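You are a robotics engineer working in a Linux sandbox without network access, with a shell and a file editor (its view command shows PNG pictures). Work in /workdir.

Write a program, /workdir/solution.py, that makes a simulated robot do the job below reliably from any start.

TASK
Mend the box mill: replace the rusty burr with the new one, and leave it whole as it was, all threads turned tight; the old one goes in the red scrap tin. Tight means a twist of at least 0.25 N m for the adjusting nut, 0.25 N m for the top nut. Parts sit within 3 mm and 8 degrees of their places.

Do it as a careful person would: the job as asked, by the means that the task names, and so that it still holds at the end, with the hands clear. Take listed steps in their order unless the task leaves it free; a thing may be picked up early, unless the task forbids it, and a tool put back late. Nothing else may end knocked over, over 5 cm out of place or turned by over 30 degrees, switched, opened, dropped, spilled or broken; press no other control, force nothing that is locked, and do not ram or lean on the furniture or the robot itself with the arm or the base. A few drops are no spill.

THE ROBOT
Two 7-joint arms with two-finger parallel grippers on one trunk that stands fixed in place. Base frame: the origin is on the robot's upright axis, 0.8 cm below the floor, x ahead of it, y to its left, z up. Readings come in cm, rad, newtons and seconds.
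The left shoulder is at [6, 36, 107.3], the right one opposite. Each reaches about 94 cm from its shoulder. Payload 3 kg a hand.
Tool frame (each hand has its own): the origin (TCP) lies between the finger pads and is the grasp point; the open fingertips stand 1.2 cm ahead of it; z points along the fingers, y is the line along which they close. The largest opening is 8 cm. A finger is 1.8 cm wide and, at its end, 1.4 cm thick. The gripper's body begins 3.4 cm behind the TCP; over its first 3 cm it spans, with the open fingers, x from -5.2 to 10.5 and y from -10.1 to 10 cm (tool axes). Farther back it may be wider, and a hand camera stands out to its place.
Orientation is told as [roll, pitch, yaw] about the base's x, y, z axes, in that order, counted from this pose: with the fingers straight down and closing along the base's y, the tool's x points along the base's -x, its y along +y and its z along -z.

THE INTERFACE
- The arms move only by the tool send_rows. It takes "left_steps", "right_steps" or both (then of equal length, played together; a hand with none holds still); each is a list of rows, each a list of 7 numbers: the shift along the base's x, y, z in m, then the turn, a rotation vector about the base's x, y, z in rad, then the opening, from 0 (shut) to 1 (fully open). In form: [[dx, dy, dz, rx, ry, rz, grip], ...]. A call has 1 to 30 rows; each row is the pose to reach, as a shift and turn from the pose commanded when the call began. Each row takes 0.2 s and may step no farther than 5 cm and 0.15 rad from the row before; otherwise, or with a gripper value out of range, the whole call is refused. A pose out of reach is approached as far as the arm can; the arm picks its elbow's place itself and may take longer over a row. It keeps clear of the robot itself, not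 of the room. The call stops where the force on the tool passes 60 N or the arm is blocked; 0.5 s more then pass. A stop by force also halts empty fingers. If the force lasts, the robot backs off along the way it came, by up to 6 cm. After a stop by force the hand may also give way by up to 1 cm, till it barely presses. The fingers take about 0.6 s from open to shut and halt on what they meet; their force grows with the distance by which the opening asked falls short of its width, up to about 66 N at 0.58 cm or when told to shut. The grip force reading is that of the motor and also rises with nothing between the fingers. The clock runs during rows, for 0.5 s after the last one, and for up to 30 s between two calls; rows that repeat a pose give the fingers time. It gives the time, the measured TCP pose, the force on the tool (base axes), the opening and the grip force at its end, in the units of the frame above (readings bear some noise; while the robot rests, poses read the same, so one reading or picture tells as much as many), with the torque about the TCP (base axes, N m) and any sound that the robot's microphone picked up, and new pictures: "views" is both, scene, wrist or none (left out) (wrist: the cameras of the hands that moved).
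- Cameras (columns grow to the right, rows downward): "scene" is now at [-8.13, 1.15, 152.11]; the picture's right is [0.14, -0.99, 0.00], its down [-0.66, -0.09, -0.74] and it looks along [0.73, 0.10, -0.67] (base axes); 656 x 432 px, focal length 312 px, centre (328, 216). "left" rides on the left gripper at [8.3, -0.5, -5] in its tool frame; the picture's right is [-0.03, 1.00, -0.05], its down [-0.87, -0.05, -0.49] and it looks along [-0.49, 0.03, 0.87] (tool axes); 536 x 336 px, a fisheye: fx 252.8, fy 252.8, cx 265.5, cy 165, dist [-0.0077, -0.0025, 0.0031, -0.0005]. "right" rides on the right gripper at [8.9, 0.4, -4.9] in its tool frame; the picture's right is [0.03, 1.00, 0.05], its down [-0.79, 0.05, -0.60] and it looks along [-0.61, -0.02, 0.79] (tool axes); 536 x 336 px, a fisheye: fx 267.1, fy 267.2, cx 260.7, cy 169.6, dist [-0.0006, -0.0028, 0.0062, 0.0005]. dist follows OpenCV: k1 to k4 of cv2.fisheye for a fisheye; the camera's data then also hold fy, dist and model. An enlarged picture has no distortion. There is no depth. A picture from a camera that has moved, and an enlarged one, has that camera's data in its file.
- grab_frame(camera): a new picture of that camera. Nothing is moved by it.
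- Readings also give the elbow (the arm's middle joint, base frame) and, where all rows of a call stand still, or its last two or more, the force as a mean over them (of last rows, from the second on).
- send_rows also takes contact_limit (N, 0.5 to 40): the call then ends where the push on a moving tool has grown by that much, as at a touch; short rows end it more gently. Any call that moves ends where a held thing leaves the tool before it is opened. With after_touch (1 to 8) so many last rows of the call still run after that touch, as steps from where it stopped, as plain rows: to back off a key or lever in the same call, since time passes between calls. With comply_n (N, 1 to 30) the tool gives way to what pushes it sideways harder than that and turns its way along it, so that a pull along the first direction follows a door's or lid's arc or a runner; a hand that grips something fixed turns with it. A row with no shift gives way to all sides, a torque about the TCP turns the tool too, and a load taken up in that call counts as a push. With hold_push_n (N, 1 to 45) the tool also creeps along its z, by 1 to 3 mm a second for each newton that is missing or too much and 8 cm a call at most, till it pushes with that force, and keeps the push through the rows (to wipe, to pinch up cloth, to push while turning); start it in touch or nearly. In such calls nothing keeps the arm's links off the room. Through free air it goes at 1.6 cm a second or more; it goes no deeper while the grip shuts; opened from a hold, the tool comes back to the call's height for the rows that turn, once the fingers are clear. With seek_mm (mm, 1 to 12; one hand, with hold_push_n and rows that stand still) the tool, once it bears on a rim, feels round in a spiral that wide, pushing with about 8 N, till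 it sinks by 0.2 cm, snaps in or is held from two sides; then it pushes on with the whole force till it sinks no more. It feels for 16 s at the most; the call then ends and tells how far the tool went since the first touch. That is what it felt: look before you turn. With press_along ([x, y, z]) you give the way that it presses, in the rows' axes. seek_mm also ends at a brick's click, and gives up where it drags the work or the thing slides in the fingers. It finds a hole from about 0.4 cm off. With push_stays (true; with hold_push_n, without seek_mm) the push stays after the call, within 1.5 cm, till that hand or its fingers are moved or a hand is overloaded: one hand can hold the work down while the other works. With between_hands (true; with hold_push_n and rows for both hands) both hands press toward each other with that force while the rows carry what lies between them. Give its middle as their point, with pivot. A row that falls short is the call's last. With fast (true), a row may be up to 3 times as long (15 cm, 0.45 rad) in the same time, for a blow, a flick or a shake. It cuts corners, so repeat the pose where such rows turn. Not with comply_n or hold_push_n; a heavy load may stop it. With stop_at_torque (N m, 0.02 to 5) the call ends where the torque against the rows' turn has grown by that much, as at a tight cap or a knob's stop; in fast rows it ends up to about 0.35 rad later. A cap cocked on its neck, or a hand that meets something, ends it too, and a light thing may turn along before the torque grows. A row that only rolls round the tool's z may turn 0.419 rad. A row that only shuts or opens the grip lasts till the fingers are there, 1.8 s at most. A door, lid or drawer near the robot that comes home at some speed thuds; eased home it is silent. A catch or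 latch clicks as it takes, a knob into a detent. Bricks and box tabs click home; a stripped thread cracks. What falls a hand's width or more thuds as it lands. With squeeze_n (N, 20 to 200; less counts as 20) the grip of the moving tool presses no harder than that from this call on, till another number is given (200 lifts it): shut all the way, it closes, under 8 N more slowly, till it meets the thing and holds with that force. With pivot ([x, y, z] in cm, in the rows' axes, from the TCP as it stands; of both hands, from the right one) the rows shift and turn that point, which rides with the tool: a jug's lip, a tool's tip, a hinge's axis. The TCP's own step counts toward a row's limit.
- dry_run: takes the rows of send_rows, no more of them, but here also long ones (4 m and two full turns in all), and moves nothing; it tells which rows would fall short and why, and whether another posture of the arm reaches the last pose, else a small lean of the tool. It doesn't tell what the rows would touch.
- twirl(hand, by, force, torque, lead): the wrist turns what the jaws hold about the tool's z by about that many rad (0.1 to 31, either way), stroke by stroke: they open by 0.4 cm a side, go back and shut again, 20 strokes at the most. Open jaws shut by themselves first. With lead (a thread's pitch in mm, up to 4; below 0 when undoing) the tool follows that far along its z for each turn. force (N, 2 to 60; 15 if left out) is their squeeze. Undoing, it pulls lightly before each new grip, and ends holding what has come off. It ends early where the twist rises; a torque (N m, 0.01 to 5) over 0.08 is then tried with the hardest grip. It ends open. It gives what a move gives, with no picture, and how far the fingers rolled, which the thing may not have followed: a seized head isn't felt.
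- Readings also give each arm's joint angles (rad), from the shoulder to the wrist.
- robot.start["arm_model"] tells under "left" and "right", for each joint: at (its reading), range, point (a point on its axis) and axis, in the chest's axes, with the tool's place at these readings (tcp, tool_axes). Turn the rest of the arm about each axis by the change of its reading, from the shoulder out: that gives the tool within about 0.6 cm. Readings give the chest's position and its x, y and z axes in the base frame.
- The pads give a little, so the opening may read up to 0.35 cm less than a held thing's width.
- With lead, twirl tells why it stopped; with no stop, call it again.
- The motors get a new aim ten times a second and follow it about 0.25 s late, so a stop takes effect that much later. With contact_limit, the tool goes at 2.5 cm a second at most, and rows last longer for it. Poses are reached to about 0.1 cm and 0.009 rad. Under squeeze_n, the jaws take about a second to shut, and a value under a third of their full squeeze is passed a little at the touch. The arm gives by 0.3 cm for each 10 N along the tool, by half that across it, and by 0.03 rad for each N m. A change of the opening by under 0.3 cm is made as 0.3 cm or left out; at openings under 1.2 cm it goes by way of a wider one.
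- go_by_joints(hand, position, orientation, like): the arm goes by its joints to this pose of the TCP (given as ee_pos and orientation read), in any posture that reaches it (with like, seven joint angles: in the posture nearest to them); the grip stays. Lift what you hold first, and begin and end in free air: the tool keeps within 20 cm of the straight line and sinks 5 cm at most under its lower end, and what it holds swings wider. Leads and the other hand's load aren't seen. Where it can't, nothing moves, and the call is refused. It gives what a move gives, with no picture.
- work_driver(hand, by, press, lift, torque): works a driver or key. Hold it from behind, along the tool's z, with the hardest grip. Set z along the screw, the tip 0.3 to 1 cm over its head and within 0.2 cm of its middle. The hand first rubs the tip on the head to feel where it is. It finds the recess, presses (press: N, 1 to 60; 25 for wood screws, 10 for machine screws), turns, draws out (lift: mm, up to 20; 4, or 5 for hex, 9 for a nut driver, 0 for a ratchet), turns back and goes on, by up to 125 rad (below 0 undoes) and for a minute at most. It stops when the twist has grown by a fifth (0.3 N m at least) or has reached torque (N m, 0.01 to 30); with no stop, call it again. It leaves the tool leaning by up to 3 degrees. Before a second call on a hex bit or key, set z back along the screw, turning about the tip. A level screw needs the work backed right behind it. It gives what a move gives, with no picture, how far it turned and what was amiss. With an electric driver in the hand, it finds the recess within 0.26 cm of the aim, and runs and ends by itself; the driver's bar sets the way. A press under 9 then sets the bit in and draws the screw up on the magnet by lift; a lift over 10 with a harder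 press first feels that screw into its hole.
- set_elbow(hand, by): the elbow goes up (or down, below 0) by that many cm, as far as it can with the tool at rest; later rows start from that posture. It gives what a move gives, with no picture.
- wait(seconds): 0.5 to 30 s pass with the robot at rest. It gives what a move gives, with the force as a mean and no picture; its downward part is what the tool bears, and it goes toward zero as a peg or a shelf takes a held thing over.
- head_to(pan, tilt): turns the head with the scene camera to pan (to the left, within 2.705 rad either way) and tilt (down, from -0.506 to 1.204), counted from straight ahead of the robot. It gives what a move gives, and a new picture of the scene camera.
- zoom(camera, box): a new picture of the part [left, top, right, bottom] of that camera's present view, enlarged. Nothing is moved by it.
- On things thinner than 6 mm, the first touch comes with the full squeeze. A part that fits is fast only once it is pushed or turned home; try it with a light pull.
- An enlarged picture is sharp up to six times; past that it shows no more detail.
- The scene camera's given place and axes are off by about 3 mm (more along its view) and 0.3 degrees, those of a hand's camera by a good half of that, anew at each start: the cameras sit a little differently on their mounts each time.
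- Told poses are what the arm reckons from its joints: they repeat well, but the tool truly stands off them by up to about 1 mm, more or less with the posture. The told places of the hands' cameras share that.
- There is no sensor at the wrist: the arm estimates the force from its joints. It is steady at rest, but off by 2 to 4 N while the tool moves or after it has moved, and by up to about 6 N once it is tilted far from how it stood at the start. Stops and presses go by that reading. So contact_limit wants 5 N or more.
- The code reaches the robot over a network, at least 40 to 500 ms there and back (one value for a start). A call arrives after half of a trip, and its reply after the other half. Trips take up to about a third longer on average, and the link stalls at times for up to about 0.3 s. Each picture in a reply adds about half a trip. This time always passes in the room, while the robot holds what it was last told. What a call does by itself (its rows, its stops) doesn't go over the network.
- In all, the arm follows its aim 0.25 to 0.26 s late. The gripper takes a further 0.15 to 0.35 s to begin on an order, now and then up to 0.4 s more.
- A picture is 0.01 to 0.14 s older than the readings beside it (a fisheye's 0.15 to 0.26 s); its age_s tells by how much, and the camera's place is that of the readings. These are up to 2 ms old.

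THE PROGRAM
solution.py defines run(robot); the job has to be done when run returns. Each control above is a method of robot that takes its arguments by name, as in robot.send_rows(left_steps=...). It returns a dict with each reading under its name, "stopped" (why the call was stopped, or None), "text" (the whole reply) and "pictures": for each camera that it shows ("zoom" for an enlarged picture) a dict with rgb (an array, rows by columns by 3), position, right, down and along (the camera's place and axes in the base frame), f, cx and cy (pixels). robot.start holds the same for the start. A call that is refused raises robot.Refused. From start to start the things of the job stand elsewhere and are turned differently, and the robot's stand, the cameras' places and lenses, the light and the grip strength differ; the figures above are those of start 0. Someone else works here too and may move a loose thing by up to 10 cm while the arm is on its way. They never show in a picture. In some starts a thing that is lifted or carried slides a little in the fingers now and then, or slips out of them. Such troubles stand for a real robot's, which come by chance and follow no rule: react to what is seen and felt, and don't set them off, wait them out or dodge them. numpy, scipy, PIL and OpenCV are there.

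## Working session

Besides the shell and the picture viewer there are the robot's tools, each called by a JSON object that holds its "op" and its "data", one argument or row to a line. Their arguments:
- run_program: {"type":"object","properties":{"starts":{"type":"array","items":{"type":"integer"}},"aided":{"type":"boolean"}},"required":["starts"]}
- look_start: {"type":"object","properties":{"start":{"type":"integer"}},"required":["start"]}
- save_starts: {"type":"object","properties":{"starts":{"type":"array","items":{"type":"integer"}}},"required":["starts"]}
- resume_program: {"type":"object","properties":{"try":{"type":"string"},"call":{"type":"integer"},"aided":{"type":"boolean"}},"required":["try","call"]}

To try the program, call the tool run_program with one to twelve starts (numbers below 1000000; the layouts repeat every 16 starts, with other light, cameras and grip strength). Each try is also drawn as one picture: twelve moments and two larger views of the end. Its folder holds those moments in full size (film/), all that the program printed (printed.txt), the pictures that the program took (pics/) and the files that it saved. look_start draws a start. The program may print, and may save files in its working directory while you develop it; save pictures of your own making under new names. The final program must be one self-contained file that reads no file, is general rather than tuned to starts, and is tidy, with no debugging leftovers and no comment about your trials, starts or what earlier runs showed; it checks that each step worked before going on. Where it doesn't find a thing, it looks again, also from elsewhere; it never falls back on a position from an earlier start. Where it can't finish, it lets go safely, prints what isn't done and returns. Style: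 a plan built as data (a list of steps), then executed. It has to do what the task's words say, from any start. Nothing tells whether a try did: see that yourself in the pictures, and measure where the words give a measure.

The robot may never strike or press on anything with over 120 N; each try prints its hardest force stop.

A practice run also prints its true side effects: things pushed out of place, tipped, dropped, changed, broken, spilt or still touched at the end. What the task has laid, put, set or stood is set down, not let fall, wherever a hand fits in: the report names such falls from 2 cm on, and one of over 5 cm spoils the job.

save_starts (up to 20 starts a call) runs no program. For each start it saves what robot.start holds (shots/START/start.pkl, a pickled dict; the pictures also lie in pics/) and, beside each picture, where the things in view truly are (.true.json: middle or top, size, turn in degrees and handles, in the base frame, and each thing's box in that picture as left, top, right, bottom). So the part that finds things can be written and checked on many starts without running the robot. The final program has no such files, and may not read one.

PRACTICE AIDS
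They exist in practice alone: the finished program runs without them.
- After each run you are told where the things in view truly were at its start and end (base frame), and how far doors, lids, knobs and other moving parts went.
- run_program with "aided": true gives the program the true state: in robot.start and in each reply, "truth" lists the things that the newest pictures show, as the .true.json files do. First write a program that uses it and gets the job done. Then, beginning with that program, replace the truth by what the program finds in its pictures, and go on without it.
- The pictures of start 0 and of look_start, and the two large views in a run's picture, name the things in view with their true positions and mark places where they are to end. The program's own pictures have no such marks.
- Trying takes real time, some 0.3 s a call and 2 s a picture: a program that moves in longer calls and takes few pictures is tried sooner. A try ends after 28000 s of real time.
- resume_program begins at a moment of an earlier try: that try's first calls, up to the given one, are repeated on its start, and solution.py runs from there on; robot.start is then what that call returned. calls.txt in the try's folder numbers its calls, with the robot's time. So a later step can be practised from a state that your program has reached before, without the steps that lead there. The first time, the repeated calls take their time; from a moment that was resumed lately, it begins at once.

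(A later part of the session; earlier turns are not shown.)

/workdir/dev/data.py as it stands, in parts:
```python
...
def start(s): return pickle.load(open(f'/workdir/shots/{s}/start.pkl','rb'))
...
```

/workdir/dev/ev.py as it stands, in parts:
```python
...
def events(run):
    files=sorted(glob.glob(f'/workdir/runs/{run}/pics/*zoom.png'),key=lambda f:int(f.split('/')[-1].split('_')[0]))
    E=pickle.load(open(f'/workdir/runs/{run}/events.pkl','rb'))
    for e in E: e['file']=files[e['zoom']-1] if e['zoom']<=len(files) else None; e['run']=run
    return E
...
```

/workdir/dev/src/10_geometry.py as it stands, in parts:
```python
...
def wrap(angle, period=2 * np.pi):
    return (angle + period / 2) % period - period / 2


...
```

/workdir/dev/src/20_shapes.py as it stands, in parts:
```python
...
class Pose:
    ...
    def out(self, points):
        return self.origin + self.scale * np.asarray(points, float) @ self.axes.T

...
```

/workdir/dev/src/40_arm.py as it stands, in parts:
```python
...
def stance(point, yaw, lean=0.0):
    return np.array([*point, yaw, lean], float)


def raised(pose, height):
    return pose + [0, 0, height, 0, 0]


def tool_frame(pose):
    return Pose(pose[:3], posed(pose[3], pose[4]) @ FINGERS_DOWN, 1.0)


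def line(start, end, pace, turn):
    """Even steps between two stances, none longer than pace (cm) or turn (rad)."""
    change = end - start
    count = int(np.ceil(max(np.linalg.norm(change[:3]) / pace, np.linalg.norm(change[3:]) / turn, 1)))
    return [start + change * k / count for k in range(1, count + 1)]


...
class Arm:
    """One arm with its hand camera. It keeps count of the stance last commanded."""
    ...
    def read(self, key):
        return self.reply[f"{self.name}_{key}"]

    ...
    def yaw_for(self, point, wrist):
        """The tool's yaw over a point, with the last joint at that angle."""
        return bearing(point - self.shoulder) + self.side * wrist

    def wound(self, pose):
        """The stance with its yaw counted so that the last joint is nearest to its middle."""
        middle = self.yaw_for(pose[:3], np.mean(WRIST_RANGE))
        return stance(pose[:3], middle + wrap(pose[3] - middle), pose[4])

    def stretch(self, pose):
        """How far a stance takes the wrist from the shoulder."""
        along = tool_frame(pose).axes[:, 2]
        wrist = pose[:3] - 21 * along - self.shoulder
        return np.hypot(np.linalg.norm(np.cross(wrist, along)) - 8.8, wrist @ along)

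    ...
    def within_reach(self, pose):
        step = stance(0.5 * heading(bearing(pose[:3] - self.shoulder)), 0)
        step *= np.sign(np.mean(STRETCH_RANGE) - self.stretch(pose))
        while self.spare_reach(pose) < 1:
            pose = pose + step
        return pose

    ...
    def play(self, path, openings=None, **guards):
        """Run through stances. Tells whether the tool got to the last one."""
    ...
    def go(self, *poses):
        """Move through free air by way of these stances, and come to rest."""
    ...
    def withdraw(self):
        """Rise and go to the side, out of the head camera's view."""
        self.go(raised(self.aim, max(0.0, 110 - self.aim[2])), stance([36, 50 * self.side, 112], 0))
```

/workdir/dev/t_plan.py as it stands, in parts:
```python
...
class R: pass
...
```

```bash
cd /workdir && cat dev/ev.py | head -60; python3 - <<'E'
import pickle, numpy as np
ev=pickle.load(open('runs/024_start0/events.pkl','rb'))
for e in ev:
    if e['call']>=170 and e['call']<=236:
        r=e['reply']; print(e['call'], e['tag'][:40], r['left_joint angles'], r['left_ee_pos'], r['left_orientation'])
for e in ev:
    if e['call'] in (185,228) and e['tag'].startswith('TROUBLE'): print(e['reply']['text'])
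E
```

```text
import sys,os,time; sys.path.insert(0,'/workdir/dev')
from data import *
for f in sorted(glob.glob('/workdir/dev/src/*.py')): exec(open(f).read())
np.set_printoptions(precision=2,suppress=True,linewidth=200)
class R: pass
def events(run):
    files=sorted(glob.glob(f'/workdir/runs/{run}/pics/*zoom.png'),key=lambda f:int(f.split('/')[-1].split('_')[0]))
    E=pickle.load(open(f'/workdir/runs/{run}/events.pkl','rb'))
    for e in E: e['file']=files[e['zoom']-1] if e['zoom']<=len(files) else None; e['run']=run
    return E
_S=start(0)
def rebuild(e):
    r=R(); r.start=_S; j=Job(r); P=lambda p:p and Pose(p[0].copy(),p[1].copy(),p[2])
    j.mill=P(e['mill']); j.tin=P(e['tin']); j.board=Board(*e['board']); j.arm=j.arms[e['arm']=='right']; j.crank=0
    j.arm.reply=e['reply']; j.arm.aim=e['aim']; j.arm.camera_error=e['error']
    for n,(pl,p) in e['parts'].items(): j.parts[n].place=pl; j.parts[n].pose=P(p)
    p=corrected(pic(e['file']),e['error']); j.arm.look=lambda *a:p
    return j,p
def true(e,n): return e['truth'].get(NAMES.get(n,n))
def partname(e): return next((n for n in ("top nut", "handle", "adjusting nut", "bridge", "rusty burr", "new burr") if e['tag'].endswith(n)),None)
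def show(e,gain=1.5):
    j,p=rebuild(e); n=partname(e)
    return draw(globals(),p,[(j.parts[n].shape if n else BODY,Pose(*e['fit']))] if e['fit'] else [],[j.arm.fingers()],gain)
170 set down rusty burr [0.691, 0.88, -0.155, 1.621, -0.998, -0.056, -2.016] [65.83, -10.66, 81.9] [-0.002, 0.677, 2.62]
174 tin [0.4, 0.323, 0.213, 2.063, -0.908, 0.133, -2.218] [58.92, -6.72, 99.86] [-0.002, 0.679, 2.619]
174 == put in the new burr [0.4, 0.323, 0.213, 2.063, -0.908, 0.133, -2.218] [58.92, -6.72, 99.86] [-0.002, 0.679, 2.619]
174 grasp new burr [0.4, 0.323, 0.213, 2.063, -0.908, 0.133, -2.218] [58.92, -6.72, 99.86] [-0.002, 0.679, 2.619]
177 on board new burr [0.791, 0.976, -0.113, 1.138, -0.494, 1.848, -0.62] [59.27, 5.31, 88.41] [-0.002, 1.0, -1.377]
185 TROUBLE the left arm did not get where i [0.675, 1.173, -0.332, 0.503, -0.187, 2.391, -0.593] [60.99, 10.31, 99.83] [0.0, 1.0, -0.91]
186 == put in the new burr [0.675, 1.161, -0.326, 0.522, -0.188, 2.386, -0.59] [60.97, 10.35, 99.89] [-0.002, 1.0, -0.91]
189 TROUBLE the hand met something on its wa [1.435, -1.122, -1.874, 2.663, -2.864, 0.846, -1.332] [53.74, 38.97, 85.9] [-0.004, 0.996, -3.037]
190 == put in the new burr [1.164, -0.991, -1.412, 2.717, -2.386, 0.7, -1.518] [53.68, 38.96, 99.86] [-0.004, 0.996, -3.039]
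193 TROUBLE the left arm did not get where i [2.871, -1.382, -1.653, 0.534, -1.389, 2.683, 0.019] [64.86, 37.41, 99.81] [0.002, 0.993, -0.255]
194 == put in the new burr [2.873, -1.381, -1.655, 0.527, -1.391, 2.684, 0.014] [64.87, 37.44, 99.92] [0.002, 0.991, -0.255]
197 TROUBLE the left arm did not get where i [2.855, -1.356, -1.759, 0.489, -1.187, 2.649, 0.14] [64.61, 37.82, 99.88] [-0.005, 0.979, -0.134]
198 == put in the new burr [2.861, -1.354, -1.763, 0.48, -1.189, 2.651, 0.133] [64.6, 37.84, 99.95] [-0.003, 0.981, -0.133]
203 set down new burr [1.45, -1.349, -2.0, 2.351, -0.503, 0.642, 1.553] [53.61, 39.04, 81.42] [0.0, 0.998, 1.764]
205 grasp new burr [1.264, -1.23, -1.574, 2.426, -0.319, 0.84, 1.747] [53.52, 39.03, 99.91] [0.0, 0.997, 1.765]
208 on board new burr [1.485, -0.894, -1.829, 2.459, -0.347, 0.59, 1.672] [53.66, 39.13, 88.38] [0.002, 0.681, 1.766]
216 mill [2.011, -1.239, -1.51, 2.292, -1.918, 1.058, -1.953] [62.96, 16.92, 99.92] [0.003, 0.686, 2.962]
218 in hand new burr [2.011, -1.239, -1.522, 2.295, -1.929, 1.051, -1.944] [62.9, 16.97, 99.31] [0.003, 0.686, 2.964]
220 entry new burr [2.021, -1.255, -1.56, 2.297, -1.976, 1.042, -1.925] [62.94, 16.96, 97.45] [0.003, 0.686, 2.964]
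223 rest new burr [2.072, -1.306, -1.724, 2.283, -2.154, 0.988, -1.841] [62.91, 16.94, 89.85] [0.003, 0.686, 2.962]
225 == put on the bridge [2.005, -1.234, -1.51, 2.295, -1.916, 1.054, -1.95] [62.87, 17.01, 99.9] [0.004, 0.686, 2.963]
225 grasp bridge [2.005, -1.234, -1.51, 2.295, -1.916, 1.054, -1.95] [62.87, 17.01, 99.9] [0.004, 0.686, 2.963]
228 TROUBLE the left arm did not get where i [2.857, -1.288, -1.562, 1.318, -1.454, 1.789, -0.82] [69.25, 4.23, 99.89] [0.005, 0.208, -1.843]
229 == put on the bridge [2.855, -1.286, -1.56, 1.319, -1.454, 1.789, -0.822] [69.34, 4.42, 100.02] [0.005, 0.208, -1.843]
229 grasp bridge [2.855, -1.286, -1.56, 1.319, -1.454, 1.789, -0.822] [69.34, 4.42, 100.02] [0.005, 0.208, -1.843]
232 TROUBLE the left arm did not get where i [2.859, -1.29, -1.56, 1.307, -1.447, 1.791, -0.806] [69.42, 4.42, 100.02] [0.003, 0.199, -1.821]
233 == put on the bridge [2.859, -1.288, -1.56, 1.307, -1.447, 1.791, -0.806] [69.39, 4.44, 100.02] [0.002, 0.201, -1.822]
233 grasp bridge [2.859, -1.288, -1.56, 1.307, -1.447, 1.791, -0.806] [69.39, 4.44, 100.02] [0.002, 0.201, -1.822]
236 TROUBLE the left arm did not get where i [2.855, -1.292, -1.559, 1.306, -1.443, 1.787, -0.792] [69.52, 4.48, 100.05] [0.005, 0.192, -1.803]
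t: 464.6
left_ee_pos: [60.99, 10.31, 99.83]
left_orientation: [0.0, 1.0, -0.91]
left_wrist_force: [-2.4, -0.8, 0.1]
left_wrist_torque: [-0.4, -0.19, -0.18]
left_width: 1.61
left_gripper_force: 65.9
left_joint angles: [0.675, 1.173, -0.332, 0.503, -0.187, 2.391, -0.593]
left_elbow: [32.81, 17.99, 112.4]
left hand out of reach, approached as far as the arm can: row 1 (row 1: the arm is stretched; short by 1.1 cm and 0.105 rad)
right_ee_pos: [36.01, -49.98, 111.99]
right_orientation: [0.0, 0.0, -0.002]
right_wrist_force: [-1.9, 2.1, 0.0]
right_wrist_torque: [-0.45, -0.12, 0.1]
right_width: 8.0
right_gripper_force: 0.1
right_joint angles: [0.154, -0.826, -0.475, 2.588, -0.353, 1.333, -0.096]
right_elbow: [-11.5, -42.5, 134.1]
left joints allow a turn about the tool's z of: [3.142, -2.793]
chest position: [-0.01, -0.01, 107.28]
chest axes: [[1.0, 0.0, -0.0001], [0.0, 1.0, -0.0001], [0.0001, 0.0001, 1.0]]
head pan, tilt: [0.14, 0.737]
t: 566.5
left_ee_pos: [69.25, 4.23, 99.89]
left_orientation: [0.005, 0.208, -1.843]
left_wrist_force: [-1.9, -0.3, 0.3]
left_wrist_torque: [-0.17, -0.14, 0.04]
left_width: 8.0
left_gripper_force: 0.1
left_joint angles: [2.857, -1.288, -1.562, 1.318, -1.454, 1.789, -0.82]
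left_elbow: [37.4, 36.6, 116.23]
left hand out of reach, approached as far as the arm can: row 1 (row 1: joint 1 at its end (1 is at the shoulder); short by 1.1 cm and 0.105 rad)
right_ee_pos: [35.99, -49.99, 111.98]
right_orientation: [0.0, 0.0, -0.002]
right_wrist_force: [-1.2, 1.5, -0.3]
right_wrist_torque: [-0.46, 0.11, -0.11]
right_width: 8.0
right_gripper_force: 0.1
right_joint angles: [0.15, -0.826, -0.473, 2.588, -0.351, 1.333, -0.096]
right_elbow: [-11.49, -42.39, 134.11]
left joints allow a turn about the tool's z of: [2.793, -2.793]
chest position: [-0.02, -0.02, 107.28]
chest axes: [[1.0, 0.0, 0.0], [0.0, 1.0, 0.0], [0.0, 0.0, 1.0]]
head pan, tilt: [0.14, 0.737]
```

```bash
cd /workdir && cat > /tmp/q.py <<'E'
import sys; sys.path.insert(0,'dev')
from ev import *
for run in sorted(glob.glob('runs/016*')+glob.glob('runs/024*')+glob.glob('runs/021*')):
    try: E=pickle.load(open(run+'/events.pkl','rb'))
    except Exception: continue
    a=E[0]['arm']; Q=np.array([e['reply'][a+'_joint angles'] for e in E])
    r=R(); r.start=start(0); arm=Arm(r,a)
    S=np.array([arm.stretch(e['aim']) for e in E])
    print(run[5:],a,'min',Q.min(0),'max',Q.max(0),'stretch',S.min().round(1),S.max().round(1), 'mill',E[3]['mill'][0])
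E
python3 /tmp/q.py; cat dev/mkresume.py; cat dev/t_plan.py
```

```text
016_start1 right min [-1.3  -0.24 -0.14  1.   -1.69 -0.42 -2.85] max [ 0.29  1.25  1.2   2.72 -0.02  1.7   2.08] stretch 28.2 69.0 mill [ 70.19 -14.43  77.84]
016_start10 left min [-2.56 -1.15 -0.57  1.87 -1.54 -0.34 -3.45] max [ 0.61 -0.13  2.69  3.03  1.23  1.37  1.16] stretch 16.0 52.9 mill [58.35 44.18 77.61]
016_start11 left min [-0.64 -0.14 -0.42  1.33 -2.86 -0.07 -3.13] max [0.57 1.03 0.81 2.6  0.3  1.66 1.87] stretch 29.5 64.2 mill [74.32 21.81 77.3 ]
016_start13 left min [-0.1   0.21 -0.41  1.12 -1.58 -0.05 -3.1 ] max [0.8  1.1  0.65 2.25 0.33 1.25 1.81] stretch 39.1 68.0 mill [70.86  1.74 76.53]
016_start3 right min [-0.13 -0.06 -0.61  0.8  -1.93 -0.01 -3.25] max [0.83 1.23 0.52 2.51 0.71 1.26 1.77] stretch 29.6 70.8 mill [80.04 -6.03 76.41]
016_start4 left min [-0.27  0.15 -0.39  1.   -1.7  -0.03 -3.1 ] max [0.63 1.15 0.59 2.31 0.33 1.24 1.78] stretch 36.5 69.5 mill [75.35 10.64 76.4 ]
016_start6 left min [-0.28  0.15 -0.35  1.02 -1.27 -0.1  -3.11] max [0.7  1.13 0.59 2.33 0.22 1.38 1.8 ] stretch 40.8 69.1 mill [71.18 16.69 78.15]
016_start8 right min [-0.38 -0.06 -0.14  1.07 -1.98 -0.02 -3.01] max [0.6  1.13 0.92 2.51 0.09 1.58 1.9 ] stretch 28.7 68.7 mill [68.4  -3.63 77.22]
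021_start12 left min [-0.39  0.12 -0.34  0.99 -1.25 -0.05 -2.89] max [0.69 1.18 0.49 2.29 0.27 1.51 1.8 ] stretch 41.0 69.0 mill [74.62 13.96 77.25]
021_start14 left min [-0.31  0.07 -0.56  1.32 -1.13 -0.05 -2.75] max [0.97 0.81 0.48 2.33 0.44 1.17 1.78] stretch 42.0 65.5 mill [77.48 20.23 76.42]
021_start15 left min [-0.49  0.09 -0.74  0.99 -1.92 -0.32 -2.63] max [1.03 1.   0.55 2.38 0.27 1.33 1.82] stretch 36.9 69.6 mill [79.21 14.08 77.65]
021_start17 right min [-1.83 -0.45 -0.11  1.41 -2.06 -0.1  -3.03] max [0.41 0.92 1.94 2.99 0.05 1.23 1.96] stretch 21.7 64.0 mill [ 70.18 -14.41  77.84]
021_start2 left min [-0.16 -0.13 -0.36  1.03 -2.16 -0.11 -2.57] max [0.73 0.89 0.53 2.55 0.29 1.3  1.81] stretch 33.0 69.1 mill [73.51  6.77 76.34]
021_start5 left min [-2.6  -1.4   0.18  1.29 -0.64 -0.42 -3.46] max [ 0.1  -0.08  2.85  2.86  1.22  1.65  1.26] stretch 25.5 65.9 mill [58.7  21.5  76.34]
021_start7 left min [-2.44 -1.07  0.14  2.03 -0.48 -0.31 -3.13] max [ 0.11 -0.15  2.38  2.82  1.15  1.3   1.24] stretch 27.6 50.9 mill [61.67 29.23 76.72]
021_start9 left min [-0.38 -0.   -0.87  1.54 -1.61 -0.18 -2.93] max [1.16 1.04 0.48 2.41 0.43 1.01 1.78] stretch 36.0 61.6 mill [72.97 25.78 76.97]
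024_start0 left min [-0.1  -1.38 -2.    0.48 -2.86 -0.06 -3.11] max [2.87 1.17 0.55 2.72 0.24 2.68 1.88] stretch 25.6 72.2 mill [62.91 16.9  78.01]
024_start10 left min [-1.8  -0.28 -0.16  1.82 -2.42 -0.21 -3.16] max [0.12 0.73 2.21 2.84 0.1  1.18 1.99] stretch 27.4 54.5 mill [58.36 44.17 77.49]
024_start2 left min [-0.17  0.06 -0.39  1.12 -2.12 -0.01 -2.58] max [0.64 0.95 0.54 2.4  0.33 1.23 1.81] stretch 33.7 68.1 mill [73.51  6.77 76.32]
024_start4 left min [-0.19  0.32 -0.38  1.05 -1.45 -0.05 -2.59] max [0.68 1.14 0.51 2.13 0.31 1.24 1.77] stretch 44.0 68.8 mill [75.35 10.64 76.21]
024_start7 left min [-1.82 -0.23  0.03  1.45 -2.22 -0.23 -3.16] max [0.27 0.93 2.38 2.73 0.09 1.1  1.96] stretch 30.8 63.7 mill [61.68 29.22 76.68]
024_start8 right min [-0.33 -0.04 -0.18  1.04 -2.27 -0.01 -3.02] max [0.71 1.11 0.86 2.5  0.12 1.25 1.7 ] stretch 29.2 69.0 mill [68.42 -3.64 77.29]
"""usage: mkresume.py EXP.py RUN:CALL ...   -> solution.py that restores the job's state and calls experiment(job, key)"""
import sys,pickle,base64,glob,zlib,numpy as np,cv2
sys.path.insert(0,'/workdir/dev')
from data import zooms
states={}
for a in sys.argv[2:]:
    run,call=a.split(':')[:2]; call=int(call); base=(a.split(':')+[run])[2]
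    E=pickle.load(open(f'/workdir/runs/{run}/events.pkl','rb'))
    e=dict([e for e in E if e['call']==call][-1])
    z=zooms(base)[0]; z['rgb']=cv2.imencode('.jpg',z['rgb'],[1,92])[1].tobytes(); e['overview']=z
    t=[float(l.split()[1]) for l in open(f'/workdir/runs/{run}/calls.txt') if l.split()[0]==str(call)][0]
    e['key']=a; states[t]=e; print(a,t,e['tag'])
blob=base64.b64encode(zlib.compress(pickle.dumps(states))).decode()
src=''.join(open(f).read() for f in sorted(glob.glob('/workdir/dev/src/*.py')))
open('/workdir/solution.py','w').write(src+open(sys.argv[1]).read()+f'''
import base64, zlib
STATES = pickle.loads(zlib.decompress(base64.b64decode("{blob}")))
def steps(job, first, last=None):
    titles = [s[0] for s in PLAN]
    for step in PLAN[titles.index(first):titles.index(last) + 1 if last else None]:
        if not carry_out(job, *step): return False
    return True
def plain_run(robot):
    a, b = robot.grab_frame(camera="left"), robot.grab_frame(camera="right")
    r = dict(robot.wait(seconds=0.5)); r["pictures"] = {{**a["pictures"], **b["pictures"]}}
    e = STATES[min(STATES, key=lambda t: abs(t + 1.5 - r["t"]))]
    robot.start = r; DEV["calls"] += e["call"]; DEV["truth"] = {{**e["truth"], **DEV["truth"]}}
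    j = DEV["job"] = Job(robot); P = lambda p: p and Pose(p[0].copy(), p[1].copy(), p[2])
    j.mill = P(e["mill"]); j.tin = P(e["tin"]); j.board = Board(*e["board"]); j.arm = j.arms[e["arm"] == "right"]; j.crank = 0.0
    j.first_yaw = e.get("first_yaw", j.mill.yaw)
    for n, (hold, y, t) in e.get("extra", {{}}).items(): j.parts[n].yaw_on_mill = y; j.parts[n].turns = t
    if "extra" not in e: j.parts["bridge"].yaw_on_mill = np.pi * (abs(wrap(j.mill.yaw - j.arm.yaw_for(j.mill.origin, np.mean(WRIST_RANGE)))) > np.pi / 2)
    j.arm.aim = e["aim"]; j.arm.commanded_axes = tool_frame(e["aim"]).axes; j.arm.camera_error = e["error"]
    for n, (pl, p) in e["parts"].items(): j.parts[n].place = pl; j.parts[n].pose = P(p)
    j.arm.opening = 0 if j.arm.read("gripper_force") > 8 else j.arm.read("width")
    j.overview = dict(e["overview"]); j.overview["rgb"] = cv2.imdecode(np.frombuffer(j.overview["rgb"], np.uint8), 1)
    experiment(j, e["key"])
''')
import sys,os,time; sys.path.insert(0,'/workdir/dev')
from data import *
for f in sorted(glob.glob('/workdir/dev/src/*.py')): exec(open(f).read())
class R: pass
for s in map(int,sys.argv[1:]):
    r=R(); r.start=start(s); T=truth(s)
    for k in (16,32,-16,-32):
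        if os.path.exists(f'/workdir/shots/{s+k}'): T={**truth(s+k),**T}
    j=Job(r); z=T['wooden box mill']['foot_top_z'][0]; M=T['mill bridge']; sc=T['wooden box mill']['size'][2]/15.6
    j.mill=Pose(at_height(M['centre'],z),posed(np.radians(M['yaw'])),sc); j.crank=0
    j.overview=r.start['pictures']['scene']; j.board=find_board(j.overview,j.mill.origin)
    j.overview={**j.overview,'rgb':j.overview['rgb']*0+100}
    j.arm=a=min(j.arms,key=lambda a:span(j.mill.origin-a.shoulder))
    for p in j.parts.values(): p.pose=j.on_axis(p.seat)
    lack=2-a.spare_reach(stance(j.mill.out(17*UP),0))
    if lack>0: j.move_mill(j.mill.moved([*min(4,lack+1.5)*heading(a.yaw_for(j.mill.origin,-3.1)),0,0,0,0]))
    b=j.parts['new burr']; b.place='board'; b.pose=Pose(at_height(T['new burr']['centre'],z),np.eye(3),sc)
    j.tin=Pose(at_height(T['red scrap tin']['centre'],z),posed(np.radians(T['red scrap tin']['yaw'])),1)
    out=[]; t=time.time()
    for n in ('top nut','handle','adjusting nut','bridge'):
        p=j.parts[n]; a.aim=stance(j.mill.origin,j.mill_yaw(p)+(2.6 if p.round else 0))
        p.pose=Pose(j.on_axis(p.seat).origin,posed(a.aim[3]),sc); a.aim=j.grasp(p.pose,p.hold,0,0); a.reply={a.name+'_ee_pos':a.aim[:3],a.name+'_orientation':[0,0,a.aim[3]]}; j.note_held(p)
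        try: p.pose=j.free_spot(p); p.place='board'; out.append(f"{(p.pose.origin-j.mill.origin)[:2].round()}i{j.board.inset(p.pose.origin):.0f}")
        except Trouble as e: out.append('NONE')
    print(s,a.name[0],round(lack,1),*out,'burr',(b.pose.origin-j.mill.origin)[:2].round(),fmt(j.best_grasp(b)[1:]),[bool(j.best_grasp(p)[-1]) for p in list(j.parts.values())[:4]],round(time.time()-t,1))
    im=np.full((300,420,3),255,np.uint8); c=j.board.middle
    px=lambda P:np.c_[210-(np.atleast_2d(P)[:,1]-c[1])*5.5,150-(np.atleast_2d(P)[:,0]-c[0])*5.5].astype(np.int32)
    cv2.polylines(im,[px(j.board.corners(0))],True,(150,100,0),1)
    for u,v in px(j.obstacles()): cv2.circle(im,(int(u),int(v)),2,(0,0,0),-1)
    cv2.polylines(im,[px(np.array([a.shoulder+78.9*heading(t) for t in np.linspace(-1.5,1.5,80)]))],False,(255,0,0),1)
    IM=globals().setdefault('IM',[]); IM.append(im)
sheet(IM,4,300,labels=sys.argv[1:])
```

```bash
cd /workdir && grep -v '^    ' runs/024_start8/log.txt | sed -n '/== put on the adjusting nut/,$p' | cut -c1-220; echo; grep -v '^    ' runs/024_start4/log.txt | grep -E 'twists|follow|== tighten' | cut -c1-200
```

```text
[196 t490 z31] == put on the adjusting nut | 
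[196 t490 z31] grasp adjusting nut true [78.6, -14.6, 77.7] [77.2, 78.1] tilt 0 | 5.0 [0.   0.   3.3  0.72] 4.71 0.0 True
[199 t498 z32] on board adjusting nut sup 0.85 yaw -159.4 tilt 0.2 err [ 0.03 -0.01 -0.01] true yaw 82.0 tilt 0 | 0.69 [0.85]
[203 t506 z32] TROUBLE the fingers did not close on the adjusting nut / put on the adjusting nut true [70.0, -17.2, 77.7] [77.2, 78.1] tilt 0 | 
[206 t516 z32] == put on the adjusting nut | 
[206 t516 z32] grasp adjusting nut true [70.0, -17.2, 77.7] [77.2, 78.1] tilt 0 | 5.0 [0.   0.   3.3  0.72] 4.71 0.0 True
[209 t524 z33] on board adjusting nut sup 0.00 yaw -159.4 tilt 0.2 err [ 7.21  1.98 -0.01] true yaw 79.0 tilt 0 | 0.0 [0.]
[211 t528 z34] spots | [  0.88  70.   -17.18] [  0.42  68.37 -26.36]
[213 t531 z35] on board adjusting nut sup 0.87 yaw -180.0 tilt 0.0 err [ 0.05  0.02 -0.01] true yaw 79.0 tilt 0 | 1.0 [0.87 0.38 0.29 0.27]
[213 t531 z35] grasp adjusting nut true [70.0, -17.2, 77.7] [77.2, 78.1] tilt 0 | 4.46 [0.   0.   3.3  0.72] 5.11 0.0 True
[216 t540 z36] on board adjusting nut sup 0.80 yaw -180.0 tilt 0.0 err [ 0.01  0.03 -0.01] true yaw 79.0 tilt 0 | 1.0 [0.8]
[223 t553 z37] mill sup 0.74 yaw -68.3 tilt 0.0 err [ 0.1  -0.02 -0.01] true yaw -68.0 tilt 0 | 0.88
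[225 t556 z38] in hand adjusting nut sup 0.93 yaw 134.9 tilt 0.6 err [0.05 0.14 0.05] true yaw 34.0 tilt 0 | [-0.11  0.01 -0.  ] 0.09 0.0
[227 t560 z38] entry adjusting nut true [68.5, -3.6, 91.5] [91.0, 92.0] tilt 0 | 0.06
[230 t565 z38] rest adjusting nut true [68.4, -3.5, 89.6] [89.1, 90.1] tilt 0 | 0.01
[232 t568 z38] == tighten the adjusting nut | 
[234 t570 z39] mill sup 0.76 yaw -68.2 tilt 0.0 err [ 0.07  0.04 -0.01] true yaw -68.0 tilt 0 | 0.83
[256 t652 z40] follow | -69.39 -68.0
[265 t664 z40] twists | [0.2  0.46 0.5  0.43 0.38 0.34 0.3 ] 5.89 34.9 3.06 [ 97. -57.]
[266 t664 z41] follow | -68.24 -69.0
[275 t677 z41] twists | [0.34 0.17 0.19 0.18 0.02 0.16 0.22] 5.94 34.8 2.99 [ 97. -57.]
[276 t677 z42] follow | -68.24 -69.0
[285 t690 z42] twists | [0.14 0.4  0.47 0.49 0.32 0.25 0.27] 6.0 34.8 3.06 [ 97. -57.]
[286 t690 z43] follow | -68.24 -69.0
[295 t703 z43] twists | [0.27 0.27 0.14 0.05 0.07 0.29 0.43] 6.05 32.3 3.01 [ 97. -57.]
[296 t703 z44] follow | -69.39 -69.0
[305 t716 z44] twists | [0.37 0.45 0.39 0.29 0.18 0.22 0.11] 6.11 35.4 3.06 [ 96. -57.]
[306 t716 z45] follow | -69.39 -69.0
[315 t728 z45] twists | [0.05 0.03 0.02 0.09 0.32 0.52 0.61] 6.17 34.4 3.01 [ 96. -57.]
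[316 t728 z46] follow | -69.39 -69.0
[320 t734 z47] mill sup 0.73 yaw -69.7 tilt 0.0 err [ 0.06  0.01 -0.01] true yaw -69.0 tilt 0 | 0.8
[320 t734 z47] on mill adjusting nut sup 0.63 yaw -69.7 tilt 0.0 err [0.02 0.04 0.05] true yaw 96.0 tilt 0 | 
[320 t734 z47] == put on the handle | 
[320 t734 z47] grasp handle true [66.9, 11.2, 79.1] [77.2, 80.9] tilt 0 | 4.64 [3.05 0.   1.15 0.72] 0.0 0.0 True
[323 t744 z48] on board handle sup 0.65 yaw -57.2 tilt 0.3 err [ 0.1   0.03 -0.03] true yaw -57.0 tilt 0 | 0.92 [0.64 0.49 0.65]
[330 t756 z49] mill sup 0.76 yaw -69.8 tilt 0.0 err [ 0.04 -0.03 -0.01] true yaw -69.0 tilt 0 | 0.81
[332 t760 z50] in hand handle sup 0.56 yaw -66.6 tilt 2.8 err [ 0.14 -0.16 -0.19] true yaw -66.0 tilt 0 | [-0.12  0.02  0.09] 0.06 0.05
[334 t763 z50] entry handle true [69.9, -6.7, 92.9] [91.0, 94.8] tilt 0 | 0.04
[337 t768 z50] rest handle true [69.9, -6.6, 91.2] [89.4, 93.1] tilt 0 | -0.05
[339 t772 z50] == point the handle as it was | 
[341 t774 z51] mill sup 0.77 yaw -69.5 tilt 0.0 err [ 0.06 -0.01 -0.01] true yaw -69.0 tilt 0 | 0.84
[341 t774 z51] on mill handle sup 0.65 yaw -65.2 tilt 6.9 err [ 0.08 -0.1  -0.02] true yaw -65.0 tilt 8 | 
[341 t774 z51] on mill handle sup 0.69 yaw -65.1 tilt 7.8 err [ 0.09 -0.11 -0.08] true yaw -65.0 tilt 8 | 
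[341 t774 z51] == put on the top nut | 
[341 t774 z51] grasp top nut true [62.8, -22.0, 78.2] [77.2, 79.2] tilt 0 | 4.99 [0.   0.   2.3  0.72] 1.77 0.0 True
[344 t783 z52] on board top nut sup 0.60 yaw -162.9 tilt 0.3 err [ 0.04  0.03 -0.01] true yaw 171.0 tilt 0 | 1.0 [0.6]
[351 t798 z53] mill sup 0.71 yaw -70.0 tilt 0.0 err [ 0.01 -0.04 -0.01] true yaw -69.0 tilt 0 | 0.86
[353 t800 z54] in hand top nut sup 0.98 yaw -33.3 tilt 2.8 err [0.02 0.08 0.04] true yaw -59.0 tilt 0 | [-0.07  0.01 -0.01] 0.06 0.05
[355 t804 z54] entry top nut true [68.5, -3.5, 92.2] [91.2, 93.1] tilt 0 | 0.17
[356 t805 z54] rest top nut true [68.5, -3.5, 92.2] [91.2, 93.1] tilt 0 | -0.06
[358 t808 z54] == tighten the top nut | 
[360 t810 z55] mill sup 0.70 yaw -68.6 tilt 0.0 err [ 0.01  0.01 -0.01] true yaw -69.0 tilt 0 | 0.83
[382 t890 z56] follow | -70.85 -69.0
[391 t903 z56] twists | [0.08 0.07 0.15 0.15 0.3  0.39 0.3 ] 6.01 34.7 2.06 [ -9. -66.]
[392 t903 z57] follow | -68.56 -69.0
[401 t914 z57] twists | [0.32 0.28 0.29 0.38 0.31 0.23 0.28] 6.07 35.3 2.14 [-12. -67.]
[402 t914 z58] follow | -68.56 -69.0
[411 t927 z58] twists | [ 0.24  0.12  0.12 -0.03  0.09 -0.04 -0.03] 6.12 34.9 2.1 [-12. -67.]
[412 t927 z59] follow | -69.7 -70.0
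[421 t940 z59] twists | [-0.05 -0.11 -0.11  0.03  0.19  0.32  0.31] 6.18 35.0 2.03 [-13. -68.]
[422 t940 z60] follow | -69.7 -70.0
[431 t952 z60] twists | [0.34 0.24 0.26 0.28 0.32 0.31 0.31] 6.23 35.5 2.14 [-15. -69.]
[432 t952 z61] follow | -69.7 -70.0
[441 t964 z61] twists | [ 0.13  0.21  0.14 -0.07  0.    0.    0.04] 6.29 35.1 2.08 [-15. -69.]
[442 t964 z62] follow | -69.7 -70.0
[451 t976 z62] twists | [-0.01 -0.04 -0.01  0.11  0.28  0.33  0.32] 6.34 35.3 2.05 [-16. -69.]
[452 t976 z63] follow | -70.85 -70.0
[456 t982 z64] mill sup 0.72 yaw -68.4 tilt 0.0 err [ 0.04  0.03 -0.01] true yaw -70.0 tilt 0 | 0.82
[456 t982 z64] on mill top nut sup 0.64 yaw -68.4 tilt 0.0 err [-0.   -0.04  0.03] true yaw -16.0 tilt 0 | 
[456 t982 z64] == see that the mill stands as it did | 
[456 t982 z64] == see that the rusty burr is still in the tin | 
[458 t989 z65] tin true [67.4, -29.3, 78.0] [77.2, 78.8] tilt 0 | [ 67.4  -29.31  77.22] [ 67.42 -29.31  77.58]
[458 t989 z65] == let go and take the hand away | 

[42 t85 z11] twists | [0.21 0.14 0.31 0.35 0.08 0.09 0.13] 5.11 42.9 2.0 [-64. -84.]
[43 t85 z12] follow | -84.9 -84.0
[52 t98 z12] twists | [0.24 0.13 0.16 0.05 0.04 0.12 0.06] 5.05 42.8 2.04 [-45. -84.]
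[53 t98 z13] follow | -83.75 -84.0
[111 t273 z17] twists | [0.44 0.21 0.36 0.08 0.15 0.02 0.02] 5.11 42.8 3.03 [-62.  46.]
[112 t273 z18] follow | -81.85 -82.0
[121 t286 z18] twists | [ 0.17  0.18  0.33  0.17  0.05 -0.03  0.25] 5.05 43.0 3.03 [-42.  46.]
[122 t286 z19] follow | -82.99 -82.0
[131 t300 z19] twists | [0.19 0.2  0.33 0.11 0.19 0.18 0.08] 5.0 43.1 3.0 [-22.  46.]
[132 t300 z20] follow | -81.85 -82.0
[141 t313 z20] twists | [0.09 0.13 0.14 0.22 0.09 0.26 0.07] 4.94 43.0 3.0 [-2. 46.]
[142 t313 z21] follow | -81.85 -82.0
[262 t623 z38] == tighten the adjusting nut | 
[289 t728 z40] follow | -73.73 -74.0
[298 t743 z40] twists | [0.48 0.33 0.37 0.42 0.37 0.23 0.11] 7.34 40.7 2.96 [41. 46.]
[299 t743 z41] follow | -77.17 -78.0
[308 t757 z41] twists | [0.21 0.47 0.35 0.31 0.58 0.31 0.4 ] 7.4 43.0 2.96 [31. 46.]
[309 t757 z42] follow | -87.48 -87.0
[352 t842 z50] == tighten the top nut | 
[379 t943 z52] follow | -86.8 -86.0
[388 t957 z52] twists | [ 0.22  0.01  0.03  0.05 -0.05  0.08  0.14] 7.38 43.3 2.0 [-143.  -84.]
[389 t957 z53] follow | -87.95 -87.0
[393 t965 z54] follow | -86.8 -88.0
[402 t979 z54] twists | [0.35 0.25 0.27 0.18 0.03 0.13 0.05] 7.46 42.9 2.07 [-156.  -87.]
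[403 t979 z55] follow | -89.1 -89.0
[412 t993 z55] twists | [-0.14  0.05  0.06  0.26 -0.1   0.21  0.39] 7.52 43.5 1.96 [-158.  -87.]
[413 t993 z56] follow | -89.1 -89.0
[422 t1006 z56] twists | [0.29 0.36 0.53 0.32 0.44 0.37 0.36] 7.57 42.4 2.07 [-162.  -89.]
[423 t1006 z57] follow | -89.1 -89.0
[432 t1020 z57] twists | [0.46 0.36 0.17 0.21 0.27 0.07 0.3 ] 7.63 43.1 2.11 [-165.  -90.]
[433 t1020 z58] follow | -90.24 -90.0
[442 t1034 z58] twists | [0.   0.15 0.17 0.16 0.05 0.13 0.02] 7.68 43.1 2.0 [-166.  -90.]
[443 t1034 z59] follow | -90.24 -90.0
[452 t1048 z59] twists | [0.09 0.2  0.48 0.37 0.55 0.34 0.07] 7.74 42.8 2.04 [-169.  -92.]
[453 t1048 z60] follow | -92.53 -91.0
```

```bash
cd /workdir && cat > /tmp/q.py <<'E'
import sys,pickle,numpy as np
for run in ['021_start5','021_start7','016_start10','024_start7']:
    E=pickle.load(open('runs/'+run+'/events.pkl','rb')); a=E[0]['arm']; last=None; out=[]
    for e in E:
        q=np.array(e['reply'][a+'_joint angles'])
        if last is None or abs(q-last)[:3].max()>0.3:
            out.append(f"{e['call']}:{q[0]:.1f},{q[1]:.1f},{q[2]:.1f}|{q[4]:.1f}"); last=q
    print(run,'  '.join(out))
E
python3 /tmp/q.py; grep '^    ' runs/021_start5/log.txt | head -14 | cut -c1-170
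cat > dev/exp_joint.py <<'E'

def experiment(job, key):
    arm = job.arm
    q = lambda: (arm.read("joint angles"), arm.read("ee_pos"), arm.read("orientation"), arm.read("elbow"), arm.reply["t"])
    print("start", *q())
    arm.play(line(arm.aim, raised(arm.aim, 10), 3, 0.1))
    print("up", *q())
    goal = arm.within_reach(stance([72, -1.6, 110], -1.2, 0))
    like = [0, 0.3, 0, 1.9, 0, 1.0, -0.7]
    for attempt in range(2):
        try:
            arm.reply = job.robot.go_by_joints(hand=arm.name, position=goal[:3].tolist(), orientation=[0, goal[4], goal[3]], like=like)
            print("joints", *q(), arm.reply["text"][:100], arm.reply["stopped"])
            break
        except job.robot.Refused as e:
            print("refused", e)
            arm.withdraw()
            print("withdrawn", *q())
    arm.aim, arm.commanded_axes = goal, tool_frame(goal).axes
    arm.go(raised(goal, -10))
    print("down", *q(), goal)
    arm.withdraw()
    print("withdrawn", *q())
    goal = arm.wound(stance([58.7, 21.5, 110], arm.yaw_for(np.array([58.7, 21.5, 110]), -3.0), 0.68))
    arm.reply = job.robot.go_by_joints(hand=arm.name, position=goal[:3].tolist(), orientation=[0, goal[4], wrap(goal[3])], like=like)
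    print("joints", *q(), [l for l in arm.reply["text"].split("\n") if not l.startswith(("left_", "right_", "chest", "head pan", "t:"))], arm.reply["stopped"])
    arm.aim, arm.commanded_axes = goal, tool_frame(goal).axes
    arm.go(raised(goal, -10))
    print("down", *q(), goal)
E
python3 dev/mkresume.py dev/exp_joint.py 024_start0:228
```

```text
021_start5 17:0.1,-0.2,0.2|0.0  19:-1.6,-0.2,2.1|-0.2  21:-2.3,-0.4,2.8|-0.3  27:-2.3,-0.7,2.2|1.0  29:-1.7,-0.4,1.9|0.4  60:-1.6,-0.9,1.7|1.0  70:-0.0,-0.4,0.3|-0.4  72:-0.7,-0.3,0.7|-0.4  74:-0.6,-0.2,0.3|-0.6  76:-0.9,-0.3,1.0|-0.3  78:-1.6,-0.5,1.8|0.6  90:-0.1,-0.3,0.5|-0.1  92:-2.3,-0.3,2.6|-0.0  96:-1.9,-0.4,2.3|0.4  98:-1.5,-0.8,1.7|0.9  127:-1.6,-1.1,1.7|1.2  137:-0.2,-0.3,0.5|-0.1  139:-0.9,-0.2,1.2|-0.2  141:-0.6,-0.1,0.7|-0.5  143:-1.0,-0.3,1.5|-0.2  145:-1.6,-0.6,1.7|0.8  151:-1.7,-0.2,2.0|-0.2  154:-2.2,-0.4,2.4|-0.3  155:-1.8,-0.2,2.0|-0.2  158:-1.8,-1.3,2.0|0.5  167:-0.2,-0.3,0.6|0.2  169:-0.8,-0.2,1.2|0.1  171:-0.4,-0.1,0.6|-0.2  173:-0.9,-0.3,1.5|0.1  176:-1.8,-1.4,1.9|0.5
021_start7 17:-0.1,-0.2,0.2|0.1  19:-0.5,-0.2,1.1|0.1  21:-1.8,-0.2,2.4|-0.1  27:-2.4,-0.8,2.3|0.9  29:-1.8,-0.5,1.8|0.6  60:-1.7,-1.1,1.6|1.2  70:-0.2,-0.3,0.4|-0.1  72:-0.6,-0.2,0.7|-0.2  74:-0.3,-0.2,0.2|-0.4  76:-0.8,-0.3,1.1|-0.1  78:-1.9,-0.4,1.9|0.5  118:-1.8,-1.0,1.7|1.1  143:-1.9,-0.4,1.9|0.5  154:-2.2,-0.3,2.2|-0.4  158:-1.7,-0.6,2.2|-0.2  167:0.0,-0.3,0.4|-0.2  169:-0.4,-0.2,0.8|-0.3  171:-0.1,-0.1,0.2|-0.5  173:-0.6,-0.3,1.2|-0.2  176:-1.6,-0.7,2.1|-0.0  185:-0.2,-0.4,0.4|0.0  187:-0.3,-0.2,0.7|-0.1  189:0.1,-0.2,0.1|-0.3  191:-0.5,-0.3,1.1|-0.1
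016_start10 17:-0.3,-0.3,0.2|0.1  19:-0.5,-0.2,0.7|0.1  21:-1.8,-0.2,2.2|-0.1  27:-2.5,-0.7,2.1|1.0  29:-1.9,-0.6,1.6|0.7  31:-2.1,-0.2,1.9|0.2  50:-1.9,-1.1,1.5|1.2  58:-2.6,-0.7,2.2|1.1  62:-1.9,-0.5,1.6|0.7  73:-2.1,-1.0,2.2|1.1  77:-2.1,-0.2,1.9|0.2  96:-1.9,-1.1,1.6|1.2  104:-1.9,-1.1,2.1|1.2  108:-1.9,-0.6,1.6|0.7  119:-1.9,-0.8,2.2|1.1  123:-1.6,-0.1,1.5|0.0  136:-2.4,-0.8,2.7|-0.4  140:-1.9,-0.2,2.3|-0.4  143:-1.9,-1.0,2.0|0.3  154:0.6,-0.7,-0.6|-1.5  135:-2.4,-0.8,2.7|-0.4
024_start7 17:-0.1,-0.2,0.2|0.1  19:-1.8,-0.2,2.4|-0.3  21:-0.8,-0.2,1.3|-0.3  27:-0.7,0.6,0.6|-0.6  29:-0.6,0.2,0.7|-0.2  60:-0.1,0.2,0.3|-0.1  67:-0.5,0.6,0.3|-0.4  69:-0.6,0.3,0.5|-0.1  115:0.1,0.3,0.1|-0.0  122:0.3,0.9,0.3|-0.3  126:-0.4,0.2,0.6|-0.1  136:-0.0,0.8,0.4|-0.5  138:-0.1,0.5,0.6|-0.3  140:-0.4,0.1,0.4|-1.6  151:0.0,0.8,0.5|-2.0  155:-0.1,0.2,0.6|-1.5  172:-0.4,0.4,0.5|-2.2  177:0.0,0.6,0.4|-0.4  184:-0.3,0.2,0.5|-0.1  198:0.1,0.9,0.5|-0.5  205:-0.2,0.2,0.4|-0.1  319:0.1,0.2,0.0|-0.0
    1 t2.5 n9 p[36.01, 50.07, 111.98] d[ 0.01  0.07 -0.02] o[0.0, 0.0, -0.002] F[1.8, -0.8, 0.5] Tz0.02 w8.0 q7 -0.265 e[-10  36 136] {} 
    2 t7.0 n19 p[36.0, -50.03, 112.02] d[ 0.   -0.03  0.02] o[0.0, 0.0, 0.002] F[-2.3, 1.4, 2.2] Tz-0.17 w8.0 q7 -0.101 e[-11 -42 134] {} 
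    6 t14.2 n14 p[58.06, 20.96, 108.36] d[ 0.06 -0.04 -0.04] o[0.002, 0.001, -0.28] F[1.2, -0.3, 0.4] Tz-0.05 w8.0 q7 0.002 e[ 13  34 139] {} 
    8 t17.1 n5 p[56.57, 15.88, 100.41] d[0.03 0.04 0.01] o[0.004, -0.002, -0.38] F[1.2, 0.1, 0.2] Tz-0.02 w8.0 q7 0.01 e[ 16  32 138] {} 
    10 t19.4 n5 p[59.68, 27.2, 100.34] d[ 0.02  0.04 -0.06] o[0.0, -0.002, -0.168] F[-0.5, -0.4, 0.5] Tz0.1 w8.0 q7 -0.003 e[ 16  34 138] {} 
    12 t23.6 n14 p[58.2, 21.99, 100.36] d[ 0.   -0.01 -0.04] o[0.002, 0.002, -1.813] F[0.6, 0.5, -0.2] Tz-0.06 w8.0 q7 -1.543 e[ 16  34 138] {} 
    14 t27.5 n13 p[58.81, 22.03, 100.34] d[ 0.01  0.03 -0.06] o[0.002, 0.002, 2.923] F[-0.5, -0.1, -0.1] Tz-0.12 w8.0 q7 -3.091 e[ 16  34 138] {} 
    16 t30.1 n6 p[53.42, 23.09, 100.42] d[-0.02  0.03  0.02] o[-0.003, 0.601, 2.915] F[1.9, 0.4, 0.9] Tz-0.13 w8.0 q7 -3.096 e[  8  34 140] {} 
    18 t35.1 n8 p[54.6, 8.32, 96.4] d[ 0.02 -0.06 -0.1 ] o[-0.004, 0.679, 2.786] F[1.1, -1.0, 0.2] Tz-0.09 w8.0 q7 -2.679 e[ 13  26 137] {} 
    20 t37.6 n6 p[62.49, 1.43, 96.49] d[ 0.01 -0.02 -0.01] o[0.003, 0.679, 2.754] F[1.5, 0.0, 0.1] Tz-0.18 w8.0 q7 -2.648 e[ 20  24 134] {} 
    22 t47.0 n29 p[58.61, 43.83, 96.45] d[-0.02  0.03 -0.05] o[0.0, -0.002, 0.052] F[0.3, -0.2, 0.4] Tz0.05 w1.99 q7 -0.525 e[ 19  24 135] {} 
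    23 t53.8 n30 p[58.66, 43.82, 81.88] d[ 0.03  0.02 -0.03] o[0.0, -0.002, 0.049] F[0.2, 0.0, 0.8] Tz0.04 w1.99 q7 -0.724 e[ 27  22 128] {'contact_limit': 10} 
    24 t55.7 n6 p[58.63, 43.78, 78.92] d[-0.   -0.02 -0.07] o[0.0, -0.002, 0.049] F[1.0, 0.5, 1.2] Tz0.02 w1.99 q7 -0.759 e[ 28  22 127] {'contact_limit': 10} 
    25 t59.1 n19 p[58.67, 43.8, 77.56] d[0.04 0.   1.27] o[0.0, -0.002, 0.051] F[0.3, -0.1, 1.2] Tz0.01 w1.99 q7 -0.778 e[ 29  22 126] {'contact_limit': 7} STOP stopped i
024_start0:228 566.5 TROUBLE the left arm did not get where it was sent / put on the bridge
```

{"op": "resume_program", "data": {
  "try": "024_start0",
  "call": 228,
  "aided": true
}}

```text
start 0: the program ran to its end; ended at 587 s after 9 calls; force stops 0; side effects: none; picture: runs/025_start0/film.png
truly, at the start (base frame, cm): wooden box mill middle [62.5, 16.7, 86.3], turned -73.0 degrees; new burr middle [59.4, 5.3, 79.8], turned 20.0 degrees; mill bridge middle [63.0, 16.9, 90.5], turned -73.0 degrees; box mill handle middle [64.2, 12.9, 93.8], turned -73.0 degrees; adjusting nut middle [63.0, 16.9, 91.5], turned -73.0 degrees; top nut middle [63.0, 16.9, 94.8], turned 178.0 degrees; rusty burr middle [63.0, 16.9, 88.1], turned -73.0 degrees; red scrap tin top [65.9, -10.7, 78.4], turned 123.0 degrees; measure button middle [47.8, 52.8, 79.8], slid to -0.0 (shut 0.0, open 0.3); laser measure middle [49.3, 54.0, 78.2], turned 38.0 degrees; red scrap tin middle [65.9, -10.7, 78.8], turned 33.0 degrees
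truly, at the end (base frame, cm): wooden box mill middle [62.5, 16.8, 86.3], turned -73.0 degrees; new burr middle [63.0, 16.9, 88.1], turned -88.0 degrees; mill bridge middle [70.7, 1.3, 78.5], turned -69.0 degrees; box mill handle middle [58.4, 31.6, 80.1], turned -75.0 degrees; adjusting nut middle [62.3, 40.9, 78.5], turned 171.0 degrees; top nut middle [65.0, 35.4, 79.1], turned -69.0 degrees; rusty burr middle [65.9, -10.7, 80.2], turned -96.0 degrees; red scrap tin top [65.9, -10.8, 78.4], turned 123.0 degrees; mending board middle [67.6, 15.8, 77.4], turned -78.0 degrees; bottle stopper middle [84.0, 48.1, 106.7], turned 66.0 degrees; glass water bottle middle [84.0, 48.1, 91.8], turned 66.0 degrees; red scrap tin middle [65.9, -10.8, 78.8], turned 33.0 degrees; laser measure middle [49.3, 54.0, 78.2], turned 38.0 degrees
truly, parts that move: measure button slides from 0 (shut) to 3 (open) mm: -0 at the start, -0 to -0 on the way, -0 at the end; wire bail turns from 0 (shut) to 115 (open) degrees: 0 at the start, 0 to 0 on the way, 0 at the end
start [2.857, -1.288, -1.562, 1.319, -1.454, 1.789, -0.82] [69.26, 4.25, 99.94] [0.005, 0.208, -1.843] [37.4, 36.6, 116.23] 567.9
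up [2.857, -1.281, -1.557, 1.314, -1.449, 1.796, -0.824] [69.26, 4.38, 100.51] [0.005, 0.208, -1.843] [37.31, 36.6, 116.39] 568.7
joints [0.555, 0.667, -0.063, 1.025, 0.04, 1.452, -0.696] [70.25, -0.55, 109.95] [-0.002, 0.0, -1.197] [28.38, 22.69, 127.0] 574.8 t: 574.8
left_ee_pos: [70.25, -0.55, 109.95]
left_orientation: [-0.002, 0.0, -1.197]
left_wrist_forc None
down [0.553, 0.682, -0.051, 1.253, 0.035, 1.206, -0.696] [70.28, -0.6, 99.97] [0.0, 0.0, -1.197] [28.6, 22.5, 126.59] 576.4 [ 70.26  -0.61 110.    -1.2    0.  ]
withdrawn [-0.005, -0.78, -0.354, 2.597, -0.251, 1.299, -0.195] [35.97, 49.99, 111.98] [-0.004, -0.003, -0.002] [-10.71, 38.78, 135.19] 582.2
joints [1.051, -0.319, -0.819, 2.454, -0.916, 0.335, -2.297] [58.74, 21.45, 110.0] [0.0, 0.679, 3.018] [8.98, 43.01, 139.12] 585.8 [] None
down [0.93, -0.002, -0.817, 2.468, -1.213, -0.012, -1.941] [58.73, 21.52, 100.03] [0.002, 0.679, 3.015] [14.22, 35.1, 138.9] 587.4 [ 58.7   21.5  110.    -3.27   0.68]
t 587 calls 237 zooms 0 real 20 cpu 0
```

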